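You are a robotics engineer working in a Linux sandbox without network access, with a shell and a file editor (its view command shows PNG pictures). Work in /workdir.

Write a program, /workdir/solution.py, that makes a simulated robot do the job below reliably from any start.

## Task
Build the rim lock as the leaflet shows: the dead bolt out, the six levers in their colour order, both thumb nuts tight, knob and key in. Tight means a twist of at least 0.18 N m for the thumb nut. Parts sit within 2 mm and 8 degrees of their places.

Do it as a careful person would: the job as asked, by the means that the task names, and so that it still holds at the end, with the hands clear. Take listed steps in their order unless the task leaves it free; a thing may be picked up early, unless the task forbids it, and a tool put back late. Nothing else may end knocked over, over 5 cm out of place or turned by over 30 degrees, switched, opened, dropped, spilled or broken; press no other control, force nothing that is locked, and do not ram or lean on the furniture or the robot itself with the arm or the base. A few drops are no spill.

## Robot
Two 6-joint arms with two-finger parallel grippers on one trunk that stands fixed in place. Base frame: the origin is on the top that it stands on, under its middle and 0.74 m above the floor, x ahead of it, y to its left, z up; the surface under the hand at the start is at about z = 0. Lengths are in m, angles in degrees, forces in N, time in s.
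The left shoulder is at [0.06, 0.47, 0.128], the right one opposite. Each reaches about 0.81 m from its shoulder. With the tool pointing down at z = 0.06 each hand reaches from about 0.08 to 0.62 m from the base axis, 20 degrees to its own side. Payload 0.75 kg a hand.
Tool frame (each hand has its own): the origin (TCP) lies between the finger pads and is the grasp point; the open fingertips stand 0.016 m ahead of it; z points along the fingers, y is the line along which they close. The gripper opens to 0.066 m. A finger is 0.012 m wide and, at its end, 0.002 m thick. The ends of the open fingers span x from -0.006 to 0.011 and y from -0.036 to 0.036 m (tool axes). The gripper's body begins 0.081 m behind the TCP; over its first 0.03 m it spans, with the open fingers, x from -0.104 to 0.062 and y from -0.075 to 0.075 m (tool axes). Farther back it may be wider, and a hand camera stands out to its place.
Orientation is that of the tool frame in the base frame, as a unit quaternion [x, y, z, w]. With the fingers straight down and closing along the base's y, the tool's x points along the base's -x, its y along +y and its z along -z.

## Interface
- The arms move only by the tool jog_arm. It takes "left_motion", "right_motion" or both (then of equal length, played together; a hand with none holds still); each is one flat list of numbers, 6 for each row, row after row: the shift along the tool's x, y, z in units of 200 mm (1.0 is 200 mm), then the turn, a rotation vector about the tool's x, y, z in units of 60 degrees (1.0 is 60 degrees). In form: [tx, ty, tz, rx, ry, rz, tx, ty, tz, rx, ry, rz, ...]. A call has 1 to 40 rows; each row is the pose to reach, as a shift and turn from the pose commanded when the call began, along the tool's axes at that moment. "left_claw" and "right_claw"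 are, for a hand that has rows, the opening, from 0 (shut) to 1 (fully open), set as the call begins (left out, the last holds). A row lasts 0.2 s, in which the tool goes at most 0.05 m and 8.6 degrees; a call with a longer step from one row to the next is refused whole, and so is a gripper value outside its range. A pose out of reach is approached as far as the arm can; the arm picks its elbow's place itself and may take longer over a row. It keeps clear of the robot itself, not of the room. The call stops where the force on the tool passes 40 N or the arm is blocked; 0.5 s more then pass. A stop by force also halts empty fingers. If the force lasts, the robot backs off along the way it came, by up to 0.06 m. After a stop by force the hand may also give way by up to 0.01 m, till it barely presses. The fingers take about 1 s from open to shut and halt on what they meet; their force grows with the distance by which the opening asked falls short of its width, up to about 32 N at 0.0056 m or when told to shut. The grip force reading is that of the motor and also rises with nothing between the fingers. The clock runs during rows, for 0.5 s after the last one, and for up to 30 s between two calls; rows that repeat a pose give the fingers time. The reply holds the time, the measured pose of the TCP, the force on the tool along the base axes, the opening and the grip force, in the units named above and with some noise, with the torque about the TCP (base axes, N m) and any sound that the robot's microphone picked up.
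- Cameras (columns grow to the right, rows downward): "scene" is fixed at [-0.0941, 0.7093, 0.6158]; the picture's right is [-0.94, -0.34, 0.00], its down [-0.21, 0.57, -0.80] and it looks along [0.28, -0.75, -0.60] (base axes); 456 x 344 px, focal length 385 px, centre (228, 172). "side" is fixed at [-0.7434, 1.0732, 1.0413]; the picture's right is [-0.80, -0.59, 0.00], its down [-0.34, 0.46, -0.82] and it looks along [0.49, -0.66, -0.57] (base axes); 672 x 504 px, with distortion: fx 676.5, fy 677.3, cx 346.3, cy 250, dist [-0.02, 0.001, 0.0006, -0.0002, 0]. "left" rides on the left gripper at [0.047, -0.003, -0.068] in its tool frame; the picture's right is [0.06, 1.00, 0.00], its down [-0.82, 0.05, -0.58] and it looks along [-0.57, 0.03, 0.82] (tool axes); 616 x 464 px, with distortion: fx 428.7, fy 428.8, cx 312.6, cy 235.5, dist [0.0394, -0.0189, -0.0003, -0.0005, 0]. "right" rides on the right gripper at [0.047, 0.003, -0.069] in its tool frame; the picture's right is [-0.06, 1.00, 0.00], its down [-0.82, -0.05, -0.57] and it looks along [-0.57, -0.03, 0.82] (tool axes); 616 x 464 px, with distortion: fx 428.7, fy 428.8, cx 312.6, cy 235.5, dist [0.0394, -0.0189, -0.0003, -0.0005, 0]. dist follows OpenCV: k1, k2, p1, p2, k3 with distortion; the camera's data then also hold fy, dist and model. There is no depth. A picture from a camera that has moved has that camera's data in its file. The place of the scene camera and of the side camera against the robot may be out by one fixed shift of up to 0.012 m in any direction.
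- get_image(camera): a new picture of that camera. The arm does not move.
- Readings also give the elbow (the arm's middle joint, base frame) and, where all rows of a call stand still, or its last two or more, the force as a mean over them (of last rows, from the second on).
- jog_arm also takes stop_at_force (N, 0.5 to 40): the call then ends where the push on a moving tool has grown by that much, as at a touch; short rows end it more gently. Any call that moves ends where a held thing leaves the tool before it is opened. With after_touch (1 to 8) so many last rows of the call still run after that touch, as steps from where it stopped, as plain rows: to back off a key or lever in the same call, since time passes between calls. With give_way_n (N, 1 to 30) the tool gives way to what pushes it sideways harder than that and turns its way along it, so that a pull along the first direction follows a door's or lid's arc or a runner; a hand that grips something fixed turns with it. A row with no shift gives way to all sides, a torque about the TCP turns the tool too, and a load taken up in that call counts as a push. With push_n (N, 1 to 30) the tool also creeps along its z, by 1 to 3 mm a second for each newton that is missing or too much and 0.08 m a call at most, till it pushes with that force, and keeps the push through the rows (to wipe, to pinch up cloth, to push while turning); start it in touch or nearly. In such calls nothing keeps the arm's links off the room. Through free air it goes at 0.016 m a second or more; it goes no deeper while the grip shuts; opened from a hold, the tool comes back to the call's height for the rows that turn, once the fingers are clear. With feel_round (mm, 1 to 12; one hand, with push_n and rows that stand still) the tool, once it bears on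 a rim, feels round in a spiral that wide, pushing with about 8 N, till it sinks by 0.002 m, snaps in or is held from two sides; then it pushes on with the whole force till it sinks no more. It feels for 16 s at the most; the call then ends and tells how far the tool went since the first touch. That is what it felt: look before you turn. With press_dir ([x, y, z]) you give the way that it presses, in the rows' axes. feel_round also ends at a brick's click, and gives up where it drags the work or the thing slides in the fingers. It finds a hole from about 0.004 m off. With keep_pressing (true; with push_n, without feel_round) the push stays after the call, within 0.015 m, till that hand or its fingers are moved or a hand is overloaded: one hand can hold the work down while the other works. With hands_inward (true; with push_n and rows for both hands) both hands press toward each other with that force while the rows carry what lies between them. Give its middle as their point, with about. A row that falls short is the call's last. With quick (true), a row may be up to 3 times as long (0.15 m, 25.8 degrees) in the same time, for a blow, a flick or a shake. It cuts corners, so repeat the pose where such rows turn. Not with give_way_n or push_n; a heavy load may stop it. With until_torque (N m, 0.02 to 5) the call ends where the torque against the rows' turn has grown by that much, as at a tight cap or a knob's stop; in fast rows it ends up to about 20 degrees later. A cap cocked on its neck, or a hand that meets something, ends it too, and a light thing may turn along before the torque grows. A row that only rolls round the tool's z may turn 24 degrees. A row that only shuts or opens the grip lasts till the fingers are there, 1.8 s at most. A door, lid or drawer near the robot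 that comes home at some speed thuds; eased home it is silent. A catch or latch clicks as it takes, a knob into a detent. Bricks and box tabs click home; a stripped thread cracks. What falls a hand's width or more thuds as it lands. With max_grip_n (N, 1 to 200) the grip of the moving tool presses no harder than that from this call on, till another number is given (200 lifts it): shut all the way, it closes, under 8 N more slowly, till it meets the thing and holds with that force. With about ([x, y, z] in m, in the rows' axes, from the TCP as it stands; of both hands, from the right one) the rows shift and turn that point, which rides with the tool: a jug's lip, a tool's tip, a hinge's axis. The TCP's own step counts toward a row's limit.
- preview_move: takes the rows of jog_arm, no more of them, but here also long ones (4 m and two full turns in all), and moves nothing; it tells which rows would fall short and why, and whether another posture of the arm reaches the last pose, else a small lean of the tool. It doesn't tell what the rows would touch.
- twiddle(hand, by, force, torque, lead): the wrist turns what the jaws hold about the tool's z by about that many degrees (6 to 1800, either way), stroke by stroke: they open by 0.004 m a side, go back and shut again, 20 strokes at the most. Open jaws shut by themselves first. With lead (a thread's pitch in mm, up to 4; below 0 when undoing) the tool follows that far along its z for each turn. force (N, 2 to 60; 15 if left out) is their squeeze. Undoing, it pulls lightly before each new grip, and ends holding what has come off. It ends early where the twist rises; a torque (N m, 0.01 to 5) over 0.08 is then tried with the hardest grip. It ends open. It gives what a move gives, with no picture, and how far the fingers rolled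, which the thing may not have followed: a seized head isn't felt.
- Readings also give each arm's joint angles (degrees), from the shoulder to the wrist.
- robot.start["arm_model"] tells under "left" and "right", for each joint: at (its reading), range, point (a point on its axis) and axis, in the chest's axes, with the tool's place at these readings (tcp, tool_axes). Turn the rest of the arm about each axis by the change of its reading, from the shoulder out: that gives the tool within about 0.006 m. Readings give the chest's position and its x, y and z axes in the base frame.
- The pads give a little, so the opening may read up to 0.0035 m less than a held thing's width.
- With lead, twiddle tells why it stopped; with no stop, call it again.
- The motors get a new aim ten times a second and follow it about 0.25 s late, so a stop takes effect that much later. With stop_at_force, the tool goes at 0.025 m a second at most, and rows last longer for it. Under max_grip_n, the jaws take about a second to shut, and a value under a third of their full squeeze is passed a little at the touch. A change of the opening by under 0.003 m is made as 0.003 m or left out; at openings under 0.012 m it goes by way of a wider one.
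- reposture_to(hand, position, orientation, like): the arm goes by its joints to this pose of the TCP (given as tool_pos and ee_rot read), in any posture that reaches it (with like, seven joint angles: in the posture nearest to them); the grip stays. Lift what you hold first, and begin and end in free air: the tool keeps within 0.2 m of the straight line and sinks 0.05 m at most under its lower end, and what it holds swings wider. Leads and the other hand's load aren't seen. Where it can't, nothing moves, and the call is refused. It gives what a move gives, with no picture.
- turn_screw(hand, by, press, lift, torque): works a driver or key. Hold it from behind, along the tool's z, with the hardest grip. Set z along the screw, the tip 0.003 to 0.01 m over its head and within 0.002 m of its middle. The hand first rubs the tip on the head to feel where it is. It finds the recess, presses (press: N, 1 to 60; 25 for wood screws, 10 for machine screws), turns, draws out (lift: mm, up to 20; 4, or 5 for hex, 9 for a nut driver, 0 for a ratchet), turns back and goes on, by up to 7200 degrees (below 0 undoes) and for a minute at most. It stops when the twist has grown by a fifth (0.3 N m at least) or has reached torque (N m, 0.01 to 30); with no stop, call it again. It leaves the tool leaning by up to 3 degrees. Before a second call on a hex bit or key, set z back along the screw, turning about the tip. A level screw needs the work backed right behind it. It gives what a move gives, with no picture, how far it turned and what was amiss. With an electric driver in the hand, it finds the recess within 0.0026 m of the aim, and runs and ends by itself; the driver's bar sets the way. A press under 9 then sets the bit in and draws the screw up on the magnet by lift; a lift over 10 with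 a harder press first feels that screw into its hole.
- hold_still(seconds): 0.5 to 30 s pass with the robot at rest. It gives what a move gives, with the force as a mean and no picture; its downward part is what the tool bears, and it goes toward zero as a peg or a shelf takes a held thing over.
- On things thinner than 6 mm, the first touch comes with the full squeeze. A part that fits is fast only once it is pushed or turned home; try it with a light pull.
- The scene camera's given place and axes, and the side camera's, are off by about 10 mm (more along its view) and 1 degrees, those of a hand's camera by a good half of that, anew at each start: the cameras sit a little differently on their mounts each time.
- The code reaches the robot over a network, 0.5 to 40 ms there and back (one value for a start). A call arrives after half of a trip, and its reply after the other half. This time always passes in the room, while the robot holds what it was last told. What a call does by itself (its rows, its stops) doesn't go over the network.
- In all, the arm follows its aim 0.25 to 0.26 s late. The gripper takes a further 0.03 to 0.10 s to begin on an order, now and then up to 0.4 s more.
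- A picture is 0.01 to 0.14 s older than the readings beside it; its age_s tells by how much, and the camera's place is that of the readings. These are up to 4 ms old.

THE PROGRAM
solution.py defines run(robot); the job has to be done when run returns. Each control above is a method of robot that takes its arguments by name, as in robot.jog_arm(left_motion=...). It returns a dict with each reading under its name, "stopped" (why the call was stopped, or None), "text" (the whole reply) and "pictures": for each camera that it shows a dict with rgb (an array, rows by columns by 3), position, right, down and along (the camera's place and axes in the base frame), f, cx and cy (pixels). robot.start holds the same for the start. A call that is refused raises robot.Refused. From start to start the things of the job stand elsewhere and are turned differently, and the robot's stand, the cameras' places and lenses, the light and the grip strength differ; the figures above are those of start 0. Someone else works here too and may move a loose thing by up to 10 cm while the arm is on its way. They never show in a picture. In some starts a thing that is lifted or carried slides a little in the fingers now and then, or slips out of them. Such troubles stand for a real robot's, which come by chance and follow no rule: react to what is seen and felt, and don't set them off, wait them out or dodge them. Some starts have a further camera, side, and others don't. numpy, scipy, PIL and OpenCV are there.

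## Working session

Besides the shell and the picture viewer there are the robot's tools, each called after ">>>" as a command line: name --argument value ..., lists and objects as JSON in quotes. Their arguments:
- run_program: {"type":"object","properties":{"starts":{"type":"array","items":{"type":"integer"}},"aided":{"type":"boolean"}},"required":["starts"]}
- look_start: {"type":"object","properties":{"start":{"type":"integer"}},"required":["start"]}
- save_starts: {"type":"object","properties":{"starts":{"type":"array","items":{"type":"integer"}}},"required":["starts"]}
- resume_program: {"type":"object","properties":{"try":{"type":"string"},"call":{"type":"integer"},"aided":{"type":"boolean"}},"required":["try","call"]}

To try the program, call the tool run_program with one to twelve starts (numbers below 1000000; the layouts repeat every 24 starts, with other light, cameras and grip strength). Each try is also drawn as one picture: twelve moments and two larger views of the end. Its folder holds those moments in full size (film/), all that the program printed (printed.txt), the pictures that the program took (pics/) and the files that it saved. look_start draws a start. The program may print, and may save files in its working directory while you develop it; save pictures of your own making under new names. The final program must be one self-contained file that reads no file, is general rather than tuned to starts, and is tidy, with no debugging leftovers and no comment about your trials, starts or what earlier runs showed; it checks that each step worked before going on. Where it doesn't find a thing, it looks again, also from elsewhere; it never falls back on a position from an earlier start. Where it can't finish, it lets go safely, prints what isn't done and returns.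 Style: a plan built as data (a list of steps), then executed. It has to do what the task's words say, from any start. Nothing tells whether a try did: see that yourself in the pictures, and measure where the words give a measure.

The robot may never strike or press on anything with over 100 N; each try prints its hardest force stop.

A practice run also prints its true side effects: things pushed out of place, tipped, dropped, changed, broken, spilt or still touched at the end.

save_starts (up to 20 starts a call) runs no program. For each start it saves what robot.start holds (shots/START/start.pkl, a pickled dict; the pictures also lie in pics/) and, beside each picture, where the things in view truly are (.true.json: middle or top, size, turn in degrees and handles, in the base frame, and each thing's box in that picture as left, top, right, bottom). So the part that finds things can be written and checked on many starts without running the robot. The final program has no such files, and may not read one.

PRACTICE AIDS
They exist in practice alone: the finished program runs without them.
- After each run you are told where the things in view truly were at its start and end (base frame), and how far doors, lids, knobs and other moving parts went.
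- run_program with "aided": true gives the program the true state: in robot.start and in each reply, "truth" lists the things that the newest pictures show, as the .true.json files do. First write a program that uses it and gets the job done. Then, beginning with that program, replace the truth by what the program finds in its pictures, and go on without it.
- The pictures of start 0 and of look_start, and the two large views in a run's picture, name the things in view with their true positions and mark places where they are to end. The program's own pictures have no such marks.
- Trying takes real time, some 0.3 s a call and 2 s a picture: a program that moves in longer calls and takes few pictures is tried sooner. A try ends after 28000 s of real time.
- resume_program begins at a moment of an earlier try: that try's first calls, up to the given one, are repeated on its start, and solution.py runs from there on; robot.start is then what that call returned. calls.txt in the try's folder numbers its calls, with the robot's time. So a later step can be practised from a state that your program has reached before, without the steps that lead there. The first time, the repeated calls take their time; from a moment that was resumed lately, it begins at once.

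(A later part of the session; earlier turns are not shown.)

```bash
cd /workdir && cat src/65_kinds* src/70_bench*
```

```text
# ---------------------------------------------------------------- the kinds of parts

class Grip:
    """Where the hand is in a part's axes, how wide the part is there, and how little that is liked."""

    def __init__(self, place, width, cost):
        self.place, self.width, self.cost = place, width, cost
        self.pitch = np.degrees(np.arctan2(-place[2, 0], -place[2, 2]))  # of the part's foot toward the camera


def grips(point, width, depth, azimuths, pitches=(0,), pad=PAD_MIDDLE, cost=0.0):
    """Grips on a point of a part that lies this far behind the fingertips."""
    return [Grip(at(*point) @ rz(azimuth) @ ry(pitch) @ rx(180) @ at(-pad, 0, depth - FINGER_TIP), width, cost)
            for azimuth in azimuths for pitch in pitches]


def spins(step):
    return [rz(angle) for angle in range(0, 360, step)]


class Rest:
    """A way for a part to lie, at any heading: by itself, or leaning on something."""

    def __init__(self, tilt=0, rolls=(0,), period=360, leaning=False):
        self.turns = [rz(yaw) @ rx(tilt) @ rz(roll) for roll in rolls for yaw in range(0, period, 15)]
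        self.leaning = leaning


class Kind:
    """A shape with its grips, the turns that leave it as it is, the ways it may lie, and a patch of its colour."""

    def __init__(self, shape, grips, tint, twins=(np.eye(4),), rests=(Rest(),), patch=None, plain=0.45, topple=8, blind=()):
        self.shape, self.tint, self.twins, self.rests = shape, np.array(tint), twins, rests
        self.blind = blind  # turns that hardly show from above
        self.plain = plain  # how well it matches a picture at the least
        self.topple = topple  # how far it may lean when it is let go, and yet come to stand
        self.grips = [grip for grip in grips if shape.gap(hand_bulk(grip.width + 2), grip.place) > 0]
        self.patch = shape.corners[0] if patch is None else patch
        self.size = np.linalg.norm(np.ptp(shape.hull, axis=0))


class Part(Thing):
    def __init__(self, name, kind):
        super().__init__(name, kind.shape)
        self.kind, self.cov, self.sure, self.fitted = kind, None, False, False


LEVER_TINTS = {"red": (0.95, -0.1, -0.35), "white": (0.05, -0.05, 0.55), "blue": (-0.35, 0.55, 0),
               "black": (0.05, 0, -0.5), "green": (-0.75, -0.5, 0.15), "purple": (0.45, 0.55, -0.15)}
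ROUND = range(0, 360, 15)
ANY_PITCH = range(-180, 180, 10)


def kinds():
    patch = np.c_[rectangle(10, 19, -8, 8), np.full(4, LEVER_THICKNESS)]
    lever = lever_shape(), grips((49, 0, 1.25), 24, 2.5, (0, 180)) + grips((14, 0, 1.25), 24, 2.5, (0, 180), cost=1)
    flip = at(0, 0, 8.5) @ rx(180)
    return {
        **{colour + " lever": Kind(*lever, tint, patch=patch) for colour, tint in LEVER_TINTS.items()},
        "dead bolt": Kind(dead_bolt_shape(), grips((29, 0, 14.5), 21.4, 3, (0, 180)), (0, 0, 0)),
        "key bush": Kind(ring_shape(6.96, 2.3, 0, 8.5), grips((0, 0, 5), 13.9, 2.5, [0], ANY_PITCH), (0.7, -0.6, -0.3),
                         spins(15) + [spin @ flip for spin in spins(15)],
                         [Rest(period=1), Rest(90, period=180), Rest(50, leaning=True)], topple=30),
        "packing washer": Kind(ring_shape(8, 3.34, 0, 2.5), grips((0, 0, 1.25), 16, 2, [0]), (0, 0, 0), spins(15), [Rest(period=1)]),
        "latch": Kind(latch_shape(), grips((15, 0, 16), 26, 2.2, (0, 180)), (0.2, -1, 0)),
        "latch spring": Kind(spring_shape(), grips((0, 0, 0), 9, 2, [0]), (0, 0, 0),
                             [spin @ rx(roll) for spin in spins(180) for roll in (0, -12, 12)], [Rest(period=180)], plain=0.3),
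        "follower": Kind(follower_shape(), grips((0, 0, 18), 16.5, 3, ROUND, ANY_PITCH), (-0.05, 0.05, 0),
                         rests=[Rest(), Rest(180), Rest(90, [4]), Rest(90, [176]), Rest(120, [90]),
                                Rest(90, (45, 90, 135), leaning=True), Rest(60, (0, 90, 180), leaning=True)]),
        "cover": Kind(cover_shape(), [grip for a in ROUND for grip in grips((*FOLLOWER_HOLE, 9), 28, 3.5, [a],
                                                                           cost=3 * abs(np.sin(np.radians(a))))], (0, 0, 0)),
        "thumb nut": Kind(nut_shape(), grips((0, 0, 8), 24.9, 3, [0], ANY_PITCH, pad=0), (0.2, -1, 0), spins(15),
                          [Rest(period=1), Rest(180, period=1), Rest(90)] + [Rest(a, leaning=True) for a in (30, 60, 120, 150)],
                          topple=35),
        "key": Kind(key_shape(), grips((0, 0, 48), 4.1, 5, (90, -90), (0, 15)), (0, 0, 0)),
        "knob": Kind(knob_shape(), grips((0, 0, 58), 39.8, 4, ROUND, range(-36, 60, 12)), (0, 0, -1), spins(90),
                     [Rest(period=90), Rest(73, (0, 45)), Rest(60, leaning=True), Rest(85, leaning=True)],
                     blind=[rz(angle) for angle in (-30, -15, 15, 30, 45)]),
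    }
# ---------------------------------------------------------------- the bench

SURVEY = [((170, 20), 90, -12, 310), ((170, 0), 0, 5, 290), ((170, 0), 190, 0, 300), ((340, 130), 150, -10, 320),
          ((370, 380), 120, -20, 330), ((260, 330), 160, -20, 330), ((220, 230), 80, -15, 320),
          ((40, 150), 30, -20, 330), ((70, 290), -20, -22, 330)]  # left hand: aim, azimuth, pitch, distance
CASE_VIEWS = [(90, 10, 220), (150, 0, 230), (130, -25, 200), (60, -20, 190), (30, -10, 230), (-30, 0, 250)]
TABLE_GRID = [(x, y * (-1) ** k, 0) for k, x in enumerate((10, 150, 290, 420)) for y in range(-450, 451, 150)]
LEVER_HOMES = [at(x, y, 8) for x in (19.9, -77.8) for y in (57.8, 0, -57.8)]
HOMES = {"dead bolt": at(-35.1, -56, 8), "latch": at(-34.2, 0, 8), "key": at(-5.2, 62, 0),
         "packing washer": at(61.8, 62, 8), "latch spring": at(71, -56, 4.5)}
AT_HOME = spread(1.5, 1.5, 0.5, 0.4, 0.4, 2)
Match = collections.namedtuple("Match", "kind place cov merit evidence")


def level(place, height):
    return at(*place[:2, 3], height) @ rz(heading(place))


class Bench:
    """Finds out where things are, and keeps the arms calibrated against those that are fixed."""

    def __init__(self, rig, names):
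        self.rig, self.sightings, self.grey, self.duds = rig, [], {}, []
        table = kinds()
        self.parts = [Part(name, table[name]) for name in names]
        self.case, self.easel = Thing("case", jig_shape().add(case_shape())), Thing("leaflet", leaflet_shape())
        self.jig = Thing("jig", jig_shape())
        self.boards = [Thing("parts board", parts_board_shape()), Thing("lever board", board_shape(218.7, 178.9)),
                       Thing("cover block", board_shape(150, 110)), Thing("peg strip", strip_shape())]
        rig.things += [self.case, self.jig, self.easel, *self.boards, *self.parts]

    def named(self, name):
        return [part for part in self.parts if part.name.endswith(name)]

    def survey(self):
        rig = self.rig
        for arm in rig.arms:
            rig.find_camera(arm, View(rig.robot.start["pictures"][arm.side], arm))
            arm.take_aim()
        views = self.sweep_room()
        for view in views:
            rig.find_camera(view.arm, view)
        self.find_case(views)
        self.find_fixtures(views)
        rig.cruise = CRUISE + 25
        for arm in rig.arms[::-1]:
            side = np.sign(SHOULDER[arm.side][1])
            for azimuth, pitch, distance in CASE_VIEWS:
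                view = rig.look(self.case.place[:3, 3] - [0, 0, 12], distance, [arm], [azimuth * side], [pitch])
                if view:
                    self.sight(view, self.case, self.case.shape, spread(3, 3, 3, 1, 1, 1))
                    views.append(view)
        self.jig.place, self.case.shape = self.case.place, case_shape()
        self.house(views)
        self.search([part for part in self.parts if part.place is None], views)
        rig.cruise = CRUISE

    def sweep_room(self):
        views = []
        for arm in self.rig.arms:
            side = np.sign(SHOULDER[arm.side][1])
            views += [self.rig.look((x, y * side, 0), distance, [arm], [azimuth * side], [pitch])
                      for (x, y), azimuth, pitch, distance in SURVEY]
        return [view for view in views if view]

    def take_in(self, view, thing, fit, weight=1.0):
        in_hand = view.arm.camera @ fit.place
        self.sightings.append((view.arm, view.q, thing, in_hand, weight * with_slack(fit.info, in_hand)))
        calibrate(self.rig.arms, list({sighting[2]: 0 for sighting in self.sightings}), self.sightings)

    def sight(self, view, thing, shape, cov, weight=1.0):
        blockers = view.blockers(self.rig.standing(thing, *self.parts))
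        if view.shows(shape, thing.place, blockers) > 0.3:
            fit = view.locate(shape, thing.place, cov, blockers)
            if fit.score > 0.45:
                self.take_in(view, thing, fit, weight)

    def find_case(self, views):
        shape = self.case.shape
        for view in views:
            if view.arm in self.grey:
                self.sight(view, self.case, shape, spread(8, 8, 8, 3, 3, 3))
                continue
            middle = view.ground(view.centre - [0, 70], CASE_HEIGHT)
            fit = view.hunt(shape, [at(*middle) @ spin for spin in spins(6)], 100, 2.5, spread(10, 10, 10, 4, 4, 4),
                            self.rig.standing(self.case))
            if fit.score > 0.45 and view.share(shape, fit) > 0.5:
                self.grey[view.arm] = view.tint(apply(view.camera @ fit.place @ at(0, 0, FLOOR),
                                                      np.c_[rectangle(-40, 40, -25, 25), np.zeros(4)]))
                if self.case.place is None:
                    self.case.place = level(view.camera @ fit.place, CASE_HEIGHT)
                self.take_in(view, self.case, fit)
        if len(self.grey) < 2:
            raise Snag("the case was not seen by both hands")

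    def find_board(self, chart, views, board, homes):
        """Finds a board by its outline, and tells which way round it lies by the parts that it carries."""
        load, places = Shape(), []
        for part, home in homes:
            load.add(part.shape, home)
        laden = Shape().add(board.shape).add(load)
        for _, place in chart.sweep(board.shape, [at(*chart.centre) @ spin for spin in spins(3)], 400, keep=1):
            if len(places) < 4 and all(np.linalg.norm((place - other)[:2, 3]) > 15 for other in places):
                places += [place, place @ rz(180)]

        def merit(place):
            near = [(view, view.blockers(self.rig.standing(*self.parts))) for view in views]
            fits = [view.fit(laden, inv(view.camera) @ place, spread(3, 3, 2, .5, .5, 2), blockers, 9)
                    for view, blockers in near if view.shows(board.shape, place, blockers) > 0.3]
            return sum(fit.score * fit.count for fit in fits) / (1 + sum(fit.count for fit in fits))
        place = max(places, key=merit)
        if merit(place) < 0.3:
            raise Snag(f"the {board.name} was not found")
        board.place = place
        for view in views:
            # a board's edges are blunt, and say less than the parts on it
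            self.sight(view, board, board.shape, spread(3, 3, 1, .3, .3, 1.5), weight=0.01)
            if homes:
                self.sight(view, board, load, spread(3, 3, 2, .5, .5, 1.5), weight=0.5)

    def find_fixtures(self, views):
        """The boards, and the leaflet, which faces the case."""
        chart = Chart(views, (180, 0, BOARD_HEIGHT), 520, 3, self.rig.standing(), bold=3)
        for board, homes in self.homes(self.named("lever")):
            self.find_board(chart, views, board, homes)
        behind = level(self.case.place @ at(0, 250, 0), 0)
        chart = Chart(views, behind[:3, 3], 400, 3, self.rig.standing(), bold=3)
        self.easel.place = chart.sweep(leaflet_shape(10), [behind @ rz(a) for a in np.arange(-30, 30, 1.5)], 160)[0][1]

    def homes(self, levers):
        return zip(self.boards, [[(self.named(name)[0], home) for name, home in HOMES.items()],
                                 list(zip(levers, LEVER_HOMES)), [(self.named("cover")[0], at(0, 0, 10))], []])

    def house(self, views):
        """Puts down the parts that have a home as lying there; each is looked at again before it is taken."""
        for board, homes in self.homes(self.by_colour(views, self.named("lever"))):
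            for part, home in homes:
                part.place, part.cov, part.sure = board.place @ home, AT_HOME, True

    def tint(self, views, kind, place):
        """The colour of a part's patch against that of the case, in each view that shows it."""
        patch = apply(place, kind.patch)
        return [view.tint(patch) - self.grey[view.arm] for view in views
                if view.clear(apply(inv(view.camera), patch), view.blockers([])).mean() > 0.7]

    def by_colour(self, views, levers):
        """The levers in the order of their homes."""
        tints = np.array([np.mean(self.tint(views, levers[0].kind, self.boards[1].place @ home) or [np.zeros(3)], axis=0)
                          for home in LEVER_HOMES])
        return min(itertools.permutations(levers),
                   key=lambda order: np.sum((tints - [lever.kind.tint for lever in order]) ** 2))

    def support(self, point):
        """The height of what a part rests on at this point."""
        inside = [np.abs(apply(inv(board.place), point)[:2]) < board.shape.hull[:, :2].max(axis=0) for board in self.boards]
        return BOARD_HEIGHT * np.all(inside, axis=1).any()

    def bed(self, part):
        """Lets a part that seems to float or to be sunk a little rest on what is under it."""
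        if min(lean(part.place), 180 - lean(part.place)) < 7:
            middle = part.shape.hull.mean(axis=0)
            turned = rz(heading(part.place)) @ rx(180 * (lean(part.place) > 90))
            part.place = at(*apply(part.place, middle)) @ turned @ at(*-middle)
            part.cov = carry(at(*middle)) @ spread(1, 1, 0.5, 0.3, 0.3, 2) @ carry(at(*middle)).T
        hull = apply(part.place, part.shape.hull)
        afloat = hull[:, 2].min() - np.array([0, self.support(hull.mean(axis=0))])
        part.place = raised(part.place, -np.clip(afloat[np.abs(afloat).argmin()], -5, 3))

    def likeness(self, views, kind, place):
        """How well the colour at a place fits a kind, from 0 to 1."""
        misses = [(tint - kind.tint) / (0.15, 0.3, 0.9) for tint in self.tint(views, kind, place)]
        return max([1 / (1 + 0.1 * (miss @ miss) ** 2) for miss in misses], default=0.5)

    def guess(self, view, pixel, kind, rest, known):
        """The best fit of a kind that lies in a given way at a spot in a view."""
        places = []
        for turned in rest.turns:
            middle = apply(turned, kind.patch).mean(axis=0)
            height = middle[2] - apply(turned, kind.shape.hull)[:, 2].min()
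            point = view.ground(pixel, height + self.support(view.ground(pixel, height + BOARD_HEIGHT)))
            places.append(at(*(point - middle)) @ turned)
        cell = max(1.3 * np.linalg.norm(point - view.camera[:3, 3]) / view.focal[0], kind.size / 70)
        return view.hunt(kind.shape, places, 8 + 0.35 * kind.size, cell, spread(3, 3, 3, 6, 6, 6), known, tries=2)

    def confirm(self, views, kind, place, rest, known):
        """Refines a guess in all views that show it."""
        middle = at(*kind.patch.mean(axis=0))
        axes = carry(middle) @ carry(pose(inv(place), (0, 0, 0)))
        cov = axes @ spread(5, 5, 5, *[10 if rest.leaning else 3] * 2, 10) @ axes.T
        sights = [(view, view.blockers(known)) for view in views]
        sights = [(view, blockers) for view, blockers in sights if view.shows(kind.shape, place, blockers) > 0.5]
        for _ in range(2):
            rows, cov = [(0.2, 0.3, 0)], cov + spread(1, 1, 1, 1, 1, 3)
            for view, blockers in sights:
                *belief, fit = view.observe(kind.shape, place, cov + spread(.4, .4, .4, .2, .2, .2), blockers)
                rows.append(((330 / np.linalg.norm(fit.place[:3, 3])) ** 3, fit.score, fit.evidence))
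                if fit.score > 0.35:
                    place, cov = belief
        weights, scores, evidence = np.array(rows).T
        hull = apply(place, kind.shape.hull)
        low = hull[hull[:, 2].argmin()]
        afloat = min(abs(low[2] - height) for height in (0, self.support(low), self.support(hull.mean(axis=0))))
        likely = self.likeness(views, kind, place) / (1 + (afloat / (12 if rest.leaning else 8)) ** 2)
        merit = likely * (weights @ scores) / weights.sum()
        return Match(kind, place, cov, merit, likely * (weights @ evidence) * (0.8 if rest.leaning else 1))

    def identify(self, views, view, pixel, kind, known):
        """The best match for a kind at a spot in one of the views, or None."""
        fits = [(self.guess(view, pixel, kind, rest, known), rest) for rest in kind.rests]
        fits = [(fit, rest) for fit, rest in fits if fit.score * self.likeness([view], kind, view.camera @ fit.place) > 0.2]
        views, best = sorted(views, key=lambda other: other is not view), max([fit.evidence for fit, _ in fits], default=0)
        matches = [self.confirm(views, kind, view.camera @ fit.place, rest, known)
                   for fit, rest in fits if fit.evidence > 0.6 * best]
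        return max(matches, key=lambda match: match.evidence, default=None)

    def search(self, parts, views, hint=None):
        """Finds these parts among the spots that nothing known explains; those that are not found lose their places."""
        known, matches = self.rig.standing(*parts), []
        spots = [(*spot, view) for view in views for spot in view.spots(known, self.boards)]
        if hint is not None:
            spots += [(np.inf, view.project(apply(inv(view.camera), hint)), view) for view in views]
        for _, pixel, view in sorted(spots, key=lambda spot: -spot[0])[:30]:
            sure = [part for part, match in self.assign(parts, matches).items() if match.merit > 0.55]
            if view.clear(apply(inv(view.camera), view.ground(pixel[None])), view.blockers(sure, 8)[1:])[0]:
                kinds_left = {part.kind: 0 for part in parts if part not in sure}
                matches += filter(None, [self.identify(views, view, pixel, kind, known + sure) for kind in kinds_left])
        return self.assign(parts, matches)

    def inspect(self, part):
        """Looks at a part from close by and from two sides; tells whether it is there."""
        point, views = apply(part.place, part.kind.patch).mean(axis=0), []
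        for _ in range(3):
            views += filter(None, [self.rig.look(point, 130 + part.kind.size, unlike=views)])
            match = len(views) > 1 and self.search([part], views, point).get(part)
            note("inspect", part.name, len(views), match and match.merit, match and to_step(part.place))
            if match and match.merit > part.kind.plain:
                self.bed(part)
                return True
        self.duds.append((part.kind, point))
        part.place = None
        return False

    def find(self, part):
        """Finds a part where it was last seen, else round about there, else anywhere."""
        last, self.duds = part.place, []
        if last is not None and self.inspect(part):
            return
        wide = [[(*last[:2, 3], 0)] * 3] if last is not None else []
        for points in wide + [None, TABLE_GRID]:
            views = [] if points else self.sweep_room()
            for point in points or []:
                views += filter(None, [self.rig.look(point, 250, unlike=views[-2:] if points is not TABLE_GRID else ())])
            for _ in range(3):
                self.search([other for other in self.parts if other.place is None], views)
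                if part.place is None:
                    break
                if self.inspect(part):
                    return
        raise Lost(f"the {part.name} was not found")

    def assign(self, parts, matches):
        """Gives the parts the best matches that do not overlap."""
        placed = {}
        for part in parts:
            part.place = None
        for match in sorted(matches, key=lambda match: -match.merit):
            wanted = [part for part in parts if part.kind is match.kind and part.place is None]
            free = all(part.shape.gap(match.kind.shape, inv(part.place) @ match.place) > -3 for part in placed)
            point = apply(match.place, match.kind.patch).mean(axis=0)
            dud = any(kind is match.kind and np.linalg.norm(point - spot) < 12 for kind, spot in self.duds)
            if match.merit > 0.3 and wanted and free and not dud:
                wanted[0].place, wanted[0].cov, placed[wanted[0]] = match.place, match.cov, match
        return placed
```

```bash
cd /workdir && cat src/25_chart* src/30_kin* src/40_models*
```

```text
SIGHT = 520  # as far as the hands' cameras are trusted


class Chart:
    """Pictures laid flat on a level plane, as maps of how surely an edge of each direction runs there."""

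    DIRECTIONS = 12

    def __init__(self, views, centre, reach, cell, things, bold=1.0):
        self.centre, self.cell, self.half = np.array(centre, float), cell, int(np.ceil(reach / cell))
        self.eye = views[0].camera[:3, 3] if len(views) == 1 else self.centre + [0, 0, 1e5]
        steps = np.arange(-self.half, self.half + 1) * cell
        grid = self.centre + np.stack([*np.meshgrid(steps, steps), np.zeros((len(steps),) * 2)], axis=-1)
        self.maps = count = 0
        for view in views:
            seen = apply(inv(view.camera), grid)
            coarse = seen[::3, ::3].reshape(-1, 3)
            valid = view.clear(coarse, view.blockers(things)) & (np.linalg.norm(coarse, axis=1) < SIGHT)
            valid = cv2.erode(valid.reshape(seen[::3, ::3].shape[:2]).astype(np.uint8), None)
            valid = cv2.resize(valid, grid.shape[:2], interpolation=cv2.INTER_NEAREST)
            self.maps, count = self.maps + self.edge_maps(view, seen, valid, bold), count + valid
        self.maps = np.where(count > 0, self.maps / np.maximum(count, 1), 0.1).astype(np.float32)

    def edge_maps(self, view, seen, valid, bold):
        blur = 0.5 * self.cell * view.focal[0] / (1.2 * abs(view.camera[2, 3] - self.centre[2]))
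        rgb = view.read(cv2.GaussianBlur(view.rgb, (0, 0), blur) if blur > 0.7 else view.rgb, view.project(seen))
        gx, gy = (cv2.Scharr(rgb, cv2.CV_32F, *d) / 32 for d in ((1, 0), (0, 1)))
        faint = bold * (0.6 + 1.6 * view.grain / max(1.0, blur) + 0.025 * rgb.mean(axis=2))
        xx, xy, yy = (np.sum(a * b, axis=2) for a, b in ((gx, gx), (gx, gy), (gy, gy)))
        angles = (np.arange(self.DIRECTIONS) * np.pi / self.DIRECTIONS).astype(np.float32)[:, None, None]
        slopes = np.sqrt(np.abs(xx * np.cos(angles) ** 2 + xy * np.sin(2 * angles) + yy * np.sin(angles) ** 2))
        clean = np.maximum(slopes - 1.3 * np.roll(slopes, self.DIRECTIONS // 2, axis=0), 0) ** 2
        maps = []
        for sure in (clean / (clean + faint ** 2) * valid).astype(np.float32):
            sure = cv2.GaussianBlur(cv2.dilate(sure, np.ones((2, 2), np.uint8), anchor=(0, 0)), (0, 0), 0.7)
            sure = cv2.warpAffine(sure, np.float32([[1, 0, 0.5], [0, 1, 0.5]]), sure.shape)
            maps.append((sure - 0.7 * cv2.GaussianBlur(sure, (0, 0), 6)) * valid)
        return np.array(maps)

    def flatten(self, points):
        """Where points in the room show on the chart, in cells."""
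        rays = points - self.eye
        flat = self.eye + rays * ((self.centre[2] - self.eye[2]) / rays[:, 2:])
        return (flat - self.centre)[:, :2] / self.cell + self.half

    def sweep(self, shape, places, reach, keep=3):
        """The best matches, as (score, place), when each of the places is shifted level by up to reach."""
        n, found = int(np.ceil(reach / self.cell)), []
        maps = np.pad(self.maps, ((0, 0), (n, n), (n, n)), constant_values=0.1)
        for place in places:
            index, along = shape.seen_from(apply(inv(place), self.eye), most=160)
            cells = self.flatten(apply(place, shape.points(index, along)))
            ahead = self.flatten(apply(place, shape.points(index, along + 0.01))) - cells
            bins = np.round(np.arctan2(ahead[:, 0], -ahead[:, 1]) / np.pi * self.DIRECTIONS).astype(int)
            score = np.zeros((2 * n + 1, 2 * n + 1), np.float32)
            for (x, y), k in zip(np.clip(np.round(cells).astype(int), 0, 2 * self.half), bins % self.DIRECTIONS):
                score += maps[k, y:y + 2 * n + 1, x:x + 2 * n + 1]
            peaks = np.argwhere(score >= cv2.dilate(score, np.ones((7, 7), np.uint8)))
            for y, x in peaks[np.argsort(-score[tuple(peaks.T)])[:keep]]:
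                found.append((score[y, x] / max(len(index), 1), at((x - n) * self.cell, (y - n) * self.cell, 0) @ place))
        return sorted(found, key=lambda match: -match[0])


# ---------------------------------------------------------------- arm geometry

SHOULDER = {"left": (60, 470, 128), "right": (60, -470, 128)}
JOINT_SIGN = {"left": np.array([-1, 1, 1, -1, 1, -1]), "right": np.ones(6)}
JOINT_LOW = np.array([-175, -104, 2, -175, -105, -175])
JOINT_HIGH = np.array([175, 70, 178, 175, 126, 175])
ELBOW_OFFSET, UPPER_ARM, FOREARM, HAND = 59.5, 300.0, 300.0, 199.7
HAND_CORE = [*itertools.product((-21, 0, 21), (-54, -27, 0, 27, 54), (-45, -75)), (0, 28, 12), (0, -28, 12)]
DOWN = ry(180)


def links(side, q):
    """The frame behind each joint, and last the tool's."""
    frames = [at(*SHOULDER[side]) @ rz(q[0])]
    for step in (ry(q[1]), at(ELBOW_OFFSET, 0, UPPER_ARM) @ ry(q[2]), at(0, 0, FOREARM) @ rz(q[3]),
                 ry(q[4]), rz(q[5]), at(0, 0, HAND)):
        frames.append(frames[-1] @ step)
    return frames


def tool_pose(side, q):
    return links(side, q)[-1]


def joint_angles(side, tool):
    """Joint angles for a tool pose, with the elbow up and the wrist bent down; None when out of reach."""
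    wrist = tool[:3, 3] - HAND * tool[:3, 2] - SHOULDER[side]
    upper = np.hypot(ELBOW_OFFSET, UPPER_ARM)
    cosine = (wrist @ wrist - upper ** 2 - FOREARM ** 2) / (2 * upper * FOREARM)
    if abs(cosine) > 1:
        return None
    bend, offset = np.arccos(cosine), np.arctan2(ELBOW_OFFSET, UPPER_ARM)
    rise = np.arctan2(np.hypot(*wrist[:2]), wrist[2]) - np.arctan2(FOREARM * np.sin(bend), upper + FOREARM * cosine)
    q = np.degrees([np.arctan2(wrist[1], wrist[0]), rise - offset, bend + offset])
    w = (rz(q[0]) @ ry(q[1] + q[2]))[:3, :3].T @ tool[:3, :3]
    return np.r_[q, np.degrees([np.arctan2(w[1, 2], w[0, 2]), np.arccos(np.clip(w[2, 2], -1, 1)),
                                np.arctan2(w[2, 1], -w[2, 0])])]


def joint_room(q):
    return -np.inf if q is None else min((q - JOINT_LOW).min(), (JOINT_HIGH - q).min())


def base_room(side, q):
    """How far the hand stays outside the dome round the arm's base that the robot keeps it out of."""
    points = apply(tool_pose(side, q), HAND_CORE) - (*SHOULDER[side][:2], 44)
    return np.linalg.norm(np.maximum(points, (-np.inf, -np.inf, 0)), axis=1).min() - 124.5


def joint_rates(frames, place):
    """The step of a thing that rides on the tool, in its own axes, for a degree of each joint."""
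    back = inv(place)
    return np.array([carry(back @ f)[:, 3 + axis] for f, axis in zip(frames, (2, 1, 1, 2, 1, 2))]).T


# ---------------------------------------------------------------- the robot's shapes

@functools.lru_cache(maxsize=None)
def fingers_shape(width):
    shape = Shape()
    for sign in (1, -1):
        def side(points):
            return (np.array(points, float) + [0, width / 2, 0]) * [1, sign, 1]
        root = [(16.38, 4.49, -25), (16.78, 19.81, -25), (-16.09, 19.81, -25), (-16.09, 3.94, -25)]
        tip = [(8.55, 0, 16.42), (8.55, 1.51, 16.49), (-1.36, 1.51, 16.3), (-1.36, -0.11, 16.3)]
        finger = Shape().loft(side([root, tip])[:, ::sign], solid=False)
        finger.edges = finger.edges[finger.edges[:, :2, 2].max(axis=1) > -25]
        shape.add(finger.mark(side([(6.83, 4.2, -25), (2.25, 1.78, -1.1), (-6.32, 4.13, -25)]), (0, -sign, 0)))
    return shape


@functools.lru_cache(maxsize=None)
def fingers_bulk(width, cuts=(0, 61)):
    """Both fingers and their carriages; each finger is cut in pieces at these distances from its tip."""
    shape = Shape()
    for sign in (1, -1):
        rings = [[(x, y, FINGER_TIP - s) for x in (-1.4 - 0.36 * s, 8.6 + 0.2 * s) for y in (0.1 * s, 1.5 + 0.446 * s)]
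                 for s in cuts]
        pieces = [a + b for a, b in zip(rings, rings[1:])] + [list(itertools.product((-26, 26), (5, 33), (-30, -81)))]
        shape.corners += [(np.array(piece) + [0, width / 2, 0]) * [1, sign, 1] for piece in pieces]
    return shape


@functools.lru_cache(maxsize=None)
def hand_bulk(width):
    """The fingers as they are, and the rail, the two cameras and the wrist with a margin."""
    shape = Shape().add(fingers_bulk(width, (0, 4, 9, 16, 26, 40, 61)))
    shape.bulk(-40, 40, -80, 80, -118, -76).bulk(30, 68, -16, 16, -96, -64).bulk(-46, 46, -46, 46, -230, -112)
    shape.corners.append(np.array([(x, y, z) for x, z in ((-112, -88), (-122, -115), (-70, -145), (-35, -140), (-35, -105))
                                   for y in (-32, 32)], float))
    return shape


def stand_bulk():
    """The table top, the robot's leaning pole and the bases of its arms."""
    shape = Shape().bulk(-900, 900, -900, 900, -50, 0).rod(0, 0, 55, 0, 38).rod(0, 0, 48, 38, 102)
    shape.loft([np.c_[circle(x, 0, 25, 8), np.full(8, z)] for x, z in ((0, 90), (-190, 700))])
    for x, y, _ in SHOULDER.values():
        shape.rod(x, y, 102, 0, 10).rod(x, y, 66, 0, 78).rod(x, y, 54, 78, 200).bulk(x - 210, x, y - 50, y + 50, 0, 62)
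    return shape


# ---------------------------------------------------------------- the shapes of the lock and its boards

def jig_shape():
    """The plate and the brackets between which the case lies with a little play, in the case's axes."""
    s = Shape().prism(rectangle(-92.1, 92.1, -58.1, 58.1, 2), -32, PLATE)
    for a, b in itertools.product((-1, 1), repeat=2):
        s.prism(circle(82 * a, 47 * b, 4.33, 6, 30), PLATE, -22.3, solid=False)
        end = 40 if a == b == 1 else 30
        bracket = np.array([(69.1, 53.1), (45.9, 53.1), (45.9, 46.3), (62.3, 46.3), (62.3, end), (69.1, end)])
        s.prism((bracket * [a, b])[::a * b], PLATE, -16.6, solid=False)
    return s


def case_shape():
    """The case, with the origin in the middle of the top of its walls."""
    s, plate, floor = Shape(), PLATE, FLOOR
    inside = [(62, -17.4), (58.9, -17.4), (58.9, -42.9), (-58.9, -42.9), (-58.9, 42.9), (58.9, 42.9), (58.9, 38.4)]
    s.prism(np.vstack([[(62, 38.4)], rectangle(-62.05, 62.05, -46.05, 46.05, 2.5), inside]), floor, 0, solid=False)
    for x0, x1, y0, y1 in ((-61, 61, 43, 46), (-61, 61, -46, -43), (-62, -59, -43, 43), (59, 62, -43, -17.5),
                           (59, 62, 38.5, 43)):
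        s.bulk(x0, x1, y0, y1, plate, 0)
    s.bulk(-61, 62, -45, 45, plate, floor).box(58.9, 62.05, 5.4, 17.65, floor, 0)
    s.mark([(62, -17.4, floor), (62, 5.4, floor)]).mark([(62, 17.65, floor), (62, 38.4, floor)])
    s.mark(np.c_[circle(*FOLLOWER_HOLE, 6.43)[[*range(24), 0]], np.full(25, floor)])
    for stud in STUDS:
        s.rod(*stud, 5.07, floor, 0).lathe(*stud, [(2.22, 0), (2.22, 11), (1.6, 12)])
    s.rod(*PIVOT, 1.75, floor, 0).rod(*KEY_PIN, 1.57, floor, -4.1).box(-51.15, -47.5, 20.9, 35.1, floor, -3.5)
    cradle = [(-7.8, floor), (7.8, floor), (7.8, -9.2), (5, -9.2), (5, -14.9), (-5, -14.9), (-5, -9.2), (-7.8, -9.2)]
    for x in (-19.5, -43.05):
        s.prism(np.array(cradle), x - 2.4, x + 2.4, place=at(0, 28, 0) @ rz(90) @ rx(90), solid=False)
        s.bulk(x - 2.4, x + 2.4, 20.2, 35.8, floor, -14.9)
    return s


def dead_bolt_shape():
    plate = np.array([(22.3, 11), (-59.75, 11), (-59.75, -11), (-16.55, -11), (-14.8, -6.1), (-7.9, -6.1), (-6.3, -11),
                      (22.3, -11)])
    s = Shape().prism(plate, 0, 3, solid=False).bulk(-59.7, 22.3, -6, 11, 0, 3)
    s.edges = s.edges[s.edges[:, :2, 0].min(axis=1) < 22]
    s.prism(rectangle(-52.95, -34.55, -3.1, 3.1, 2), 0, 3, hole=True).box(22.3, 59.75, -10.7, 10.7, 0, 17.5)
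    return s.lathe(STUMP, 0, [(2.1, 3), (2.1, 20.55), (1.2, 21.55)])


def lever_shape():
    """A lever without its belly and gate, which differ from one to the next."""
    nose, top = rectangle(0, 57.9, -12, 12, 2.5), LEVER_THICKNESS
    tail = [(6, 12), (-6.5, 8.5), (-8, 6.7), (-8, -6.7), (-6.5, -8.5), (6, -12), (20.9, -12), (42, -12)]
    s = Shape().prism(np.vstack([nose[:5], tail, nose[15:]]), 0, top, solid=False).rod(0, 0, 3.27, 0, top, hole=True)
    s.edges = s.edges[(s.edges[:, :2, 0].min(axis=1) < 20) | (s.edges[:, :2, 0].max(axis=1) > 43)]
    s.bulk(6, 57, -11.9, 11.9, 0, top).bulk(-7, 6, -8.4, 8.4, 0, top)
    lines = [[(7, -12), (7, 12)], [(20.9, -12), (20.9, -7.45), (29.9, -7.45), (29.9, 12)]]
    lines += [[(a, 3.8), (b, 3.8), (b, -3.8), (a, -3.8)] for a, b in ((38.5, 33.2), (45.5, 50.6))]
    for line in lines:
        s.mark([(x, y, top) for x, y in line])
    return s


def ring_shape(outer, inner, z0, z1):
    return Shape().rod(0, 0, outer, z0, z1).rod(0, 0, inner, z0, z1, hole=True)


def latch_shape():
    frame = np.array([(-44.7, 0), (27, 0), (27, 17.5), (9.1, 17.5), (9.1, 6), (-38.95, 6), (-38.95, 16.8), (-44.7, 16.8)])
    s = Shape().prism(frame, -13, 13, place=rx(90), solid=False).box(-38.95, 3, -8.9, 8.9, 0, 6, hole=True)
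    s.bulk(-44.7, -39, -13, 13, 0, 16.8).bulk(9.1, 27, -13, 13, 0, 17.5).bulk(3, 9.1, -13, 13, 0, 6)
    s.bulk(-39, 3, 8.9, 13, 0, 6).bulk(-39, 3, -13, -8.9, 0, 6)
    return s.prism(np.array([(27, 0), (44.7, 0), (44.7, 1.7), (31.5, 17.8), (27, 17.8)]), -10, 10, place=rx(90))


def follower_shape():
    s = Shape().rod(0, 0, 8.25, 0, 21.8).rod(0, 0, 6.1, -2.4, 0).box(-3.7, 3.7, -3.7, 3.7, -2.4, 21.8, hole=True)
    return s.box(-15.55, -4.3, -7.05, 7.05, 0, 9)


def cover_shape():
    top = COVER_THICKNESS
    arc = circle(-1.95, -30.1, 3.92, 18, -60)[:16]
    s = Shape().prism(rectangle(-62, 62, -46.2, 46.2, 3.5), top - 0.05, top, solid=False).bulk(-61, 61, -45, 45, 0, top)
    for hole in (np.vstack([arc, [(-3.85, -42.65), (-0.05, -42.65)]]), *(circle(*stud, 2.7) for stud in STUDS)):
        s.mark(np.c_[np.vstack([hole, hole[:1]]), np.full(len(hole) + 1, top)])
    s.lathe(*FOLLOWER_HOLE, [(14, top), (14, 14), (13, 15)])
    return s.lathe(*FOLLOWER_HOLE, [(5, 14), (6.27, 15)], hole=True)


def nut_shape():
    return Shape().rod(0, 0, 12.45, 3.5, 12.25).rod(0, 0, 6.9, 0, 3.5).rod(0, 0, 2.87, 0, 12.25, hole=True)


def key_shape():
    upright = rz(90) @ rx(90)
    s = Shape().rod(0, 0, 3.38, 0, 38.6).box(-1.5, 1.5, -11.6, -2, 0.3, 8.9)
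    s.prism(rectangle(-13.9, 13.9, 38.6, 60.4, 8.95), -2.05, 2.05, place=upright)
    return s.rod(0, 52.5, 3.4, -2.05, 2.05, hole=True, place=upright)


def knob_shape():
    s = Shape().lathe(0, 0, [(18.7, 50.7), (19.9, 54.3), (19.9, 61.65), (17, 65.7), (8, 67.5)])
    return s.box(-3.34, 3.34, -3.34, 3.34, 0, 34.8).lathe(0, 0, [(8.8, 34.8), (7.1, 50.7)])


def spring_shape():
    return Shape(vague=1.0).rod(0, 0, 4.4, -15, 15, place=ry(90))


def board_shape(length, width):
    """A board on the table, with the origin in the middle of its top."""
    return Shape().box(-length / 2, length / 2, -width / 2, width / 2, -BOARD_HEIGHT, 0)


def parts_board_shape():
    s = board_shape(219, 199.3).add(ring_shape(10.9, 5.25, 0, 36.3), at(-70.2, 62, 0))
    s.add(ring_shape(9.75, 6.6, 0, 4.4), at(73.9, 0, 0))
    for x, y in itertools.product((60, 82), (-62.4, -49.6)):
        s.box(x - 2, x + 2, y - 1.5, y + 1.5, 0, 4.4)
    return s


def strip_shape():
    s = board_shape(190, 60)
    for x in (-60, 0, 60):
        s.rod(x, 0, 2, 0, 4)
    return s


def leaflet_shape(height=297):
    """The leaflet on its easel, with the origin in the middle of its lower edge."""
    face = rx(60)
    corners = apply(face, [(-210, height, 0), (-210, 0, 0), (210, 0, 0), (210, height, 0)])
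    s = Shape().mark(corners, face[:3, 2])
    s.corners.append(np.vstack([corners, [(-210, 200, 0), (210, 200, 0)]]))
    return s


FINGER_TIP, PAD_MIDDLE = 16.4, 3.6  # in the hand's z and x
CASE_HEIGHT, FLOOR, PLATE, BOARD_HEIGHT = 33.5, -22.45, -26.65, 12.0
PIVOT, KEY_PIN, FOLLOWER_HOLE, STUDS = (-34, -6), (-2.05, -29.6), (8, 28), ((47, -33), (-48, -33))
STUMP, LEVER_THICKNESS, COVER_THICKNESS = -1.85, 2.5, 2.5
```

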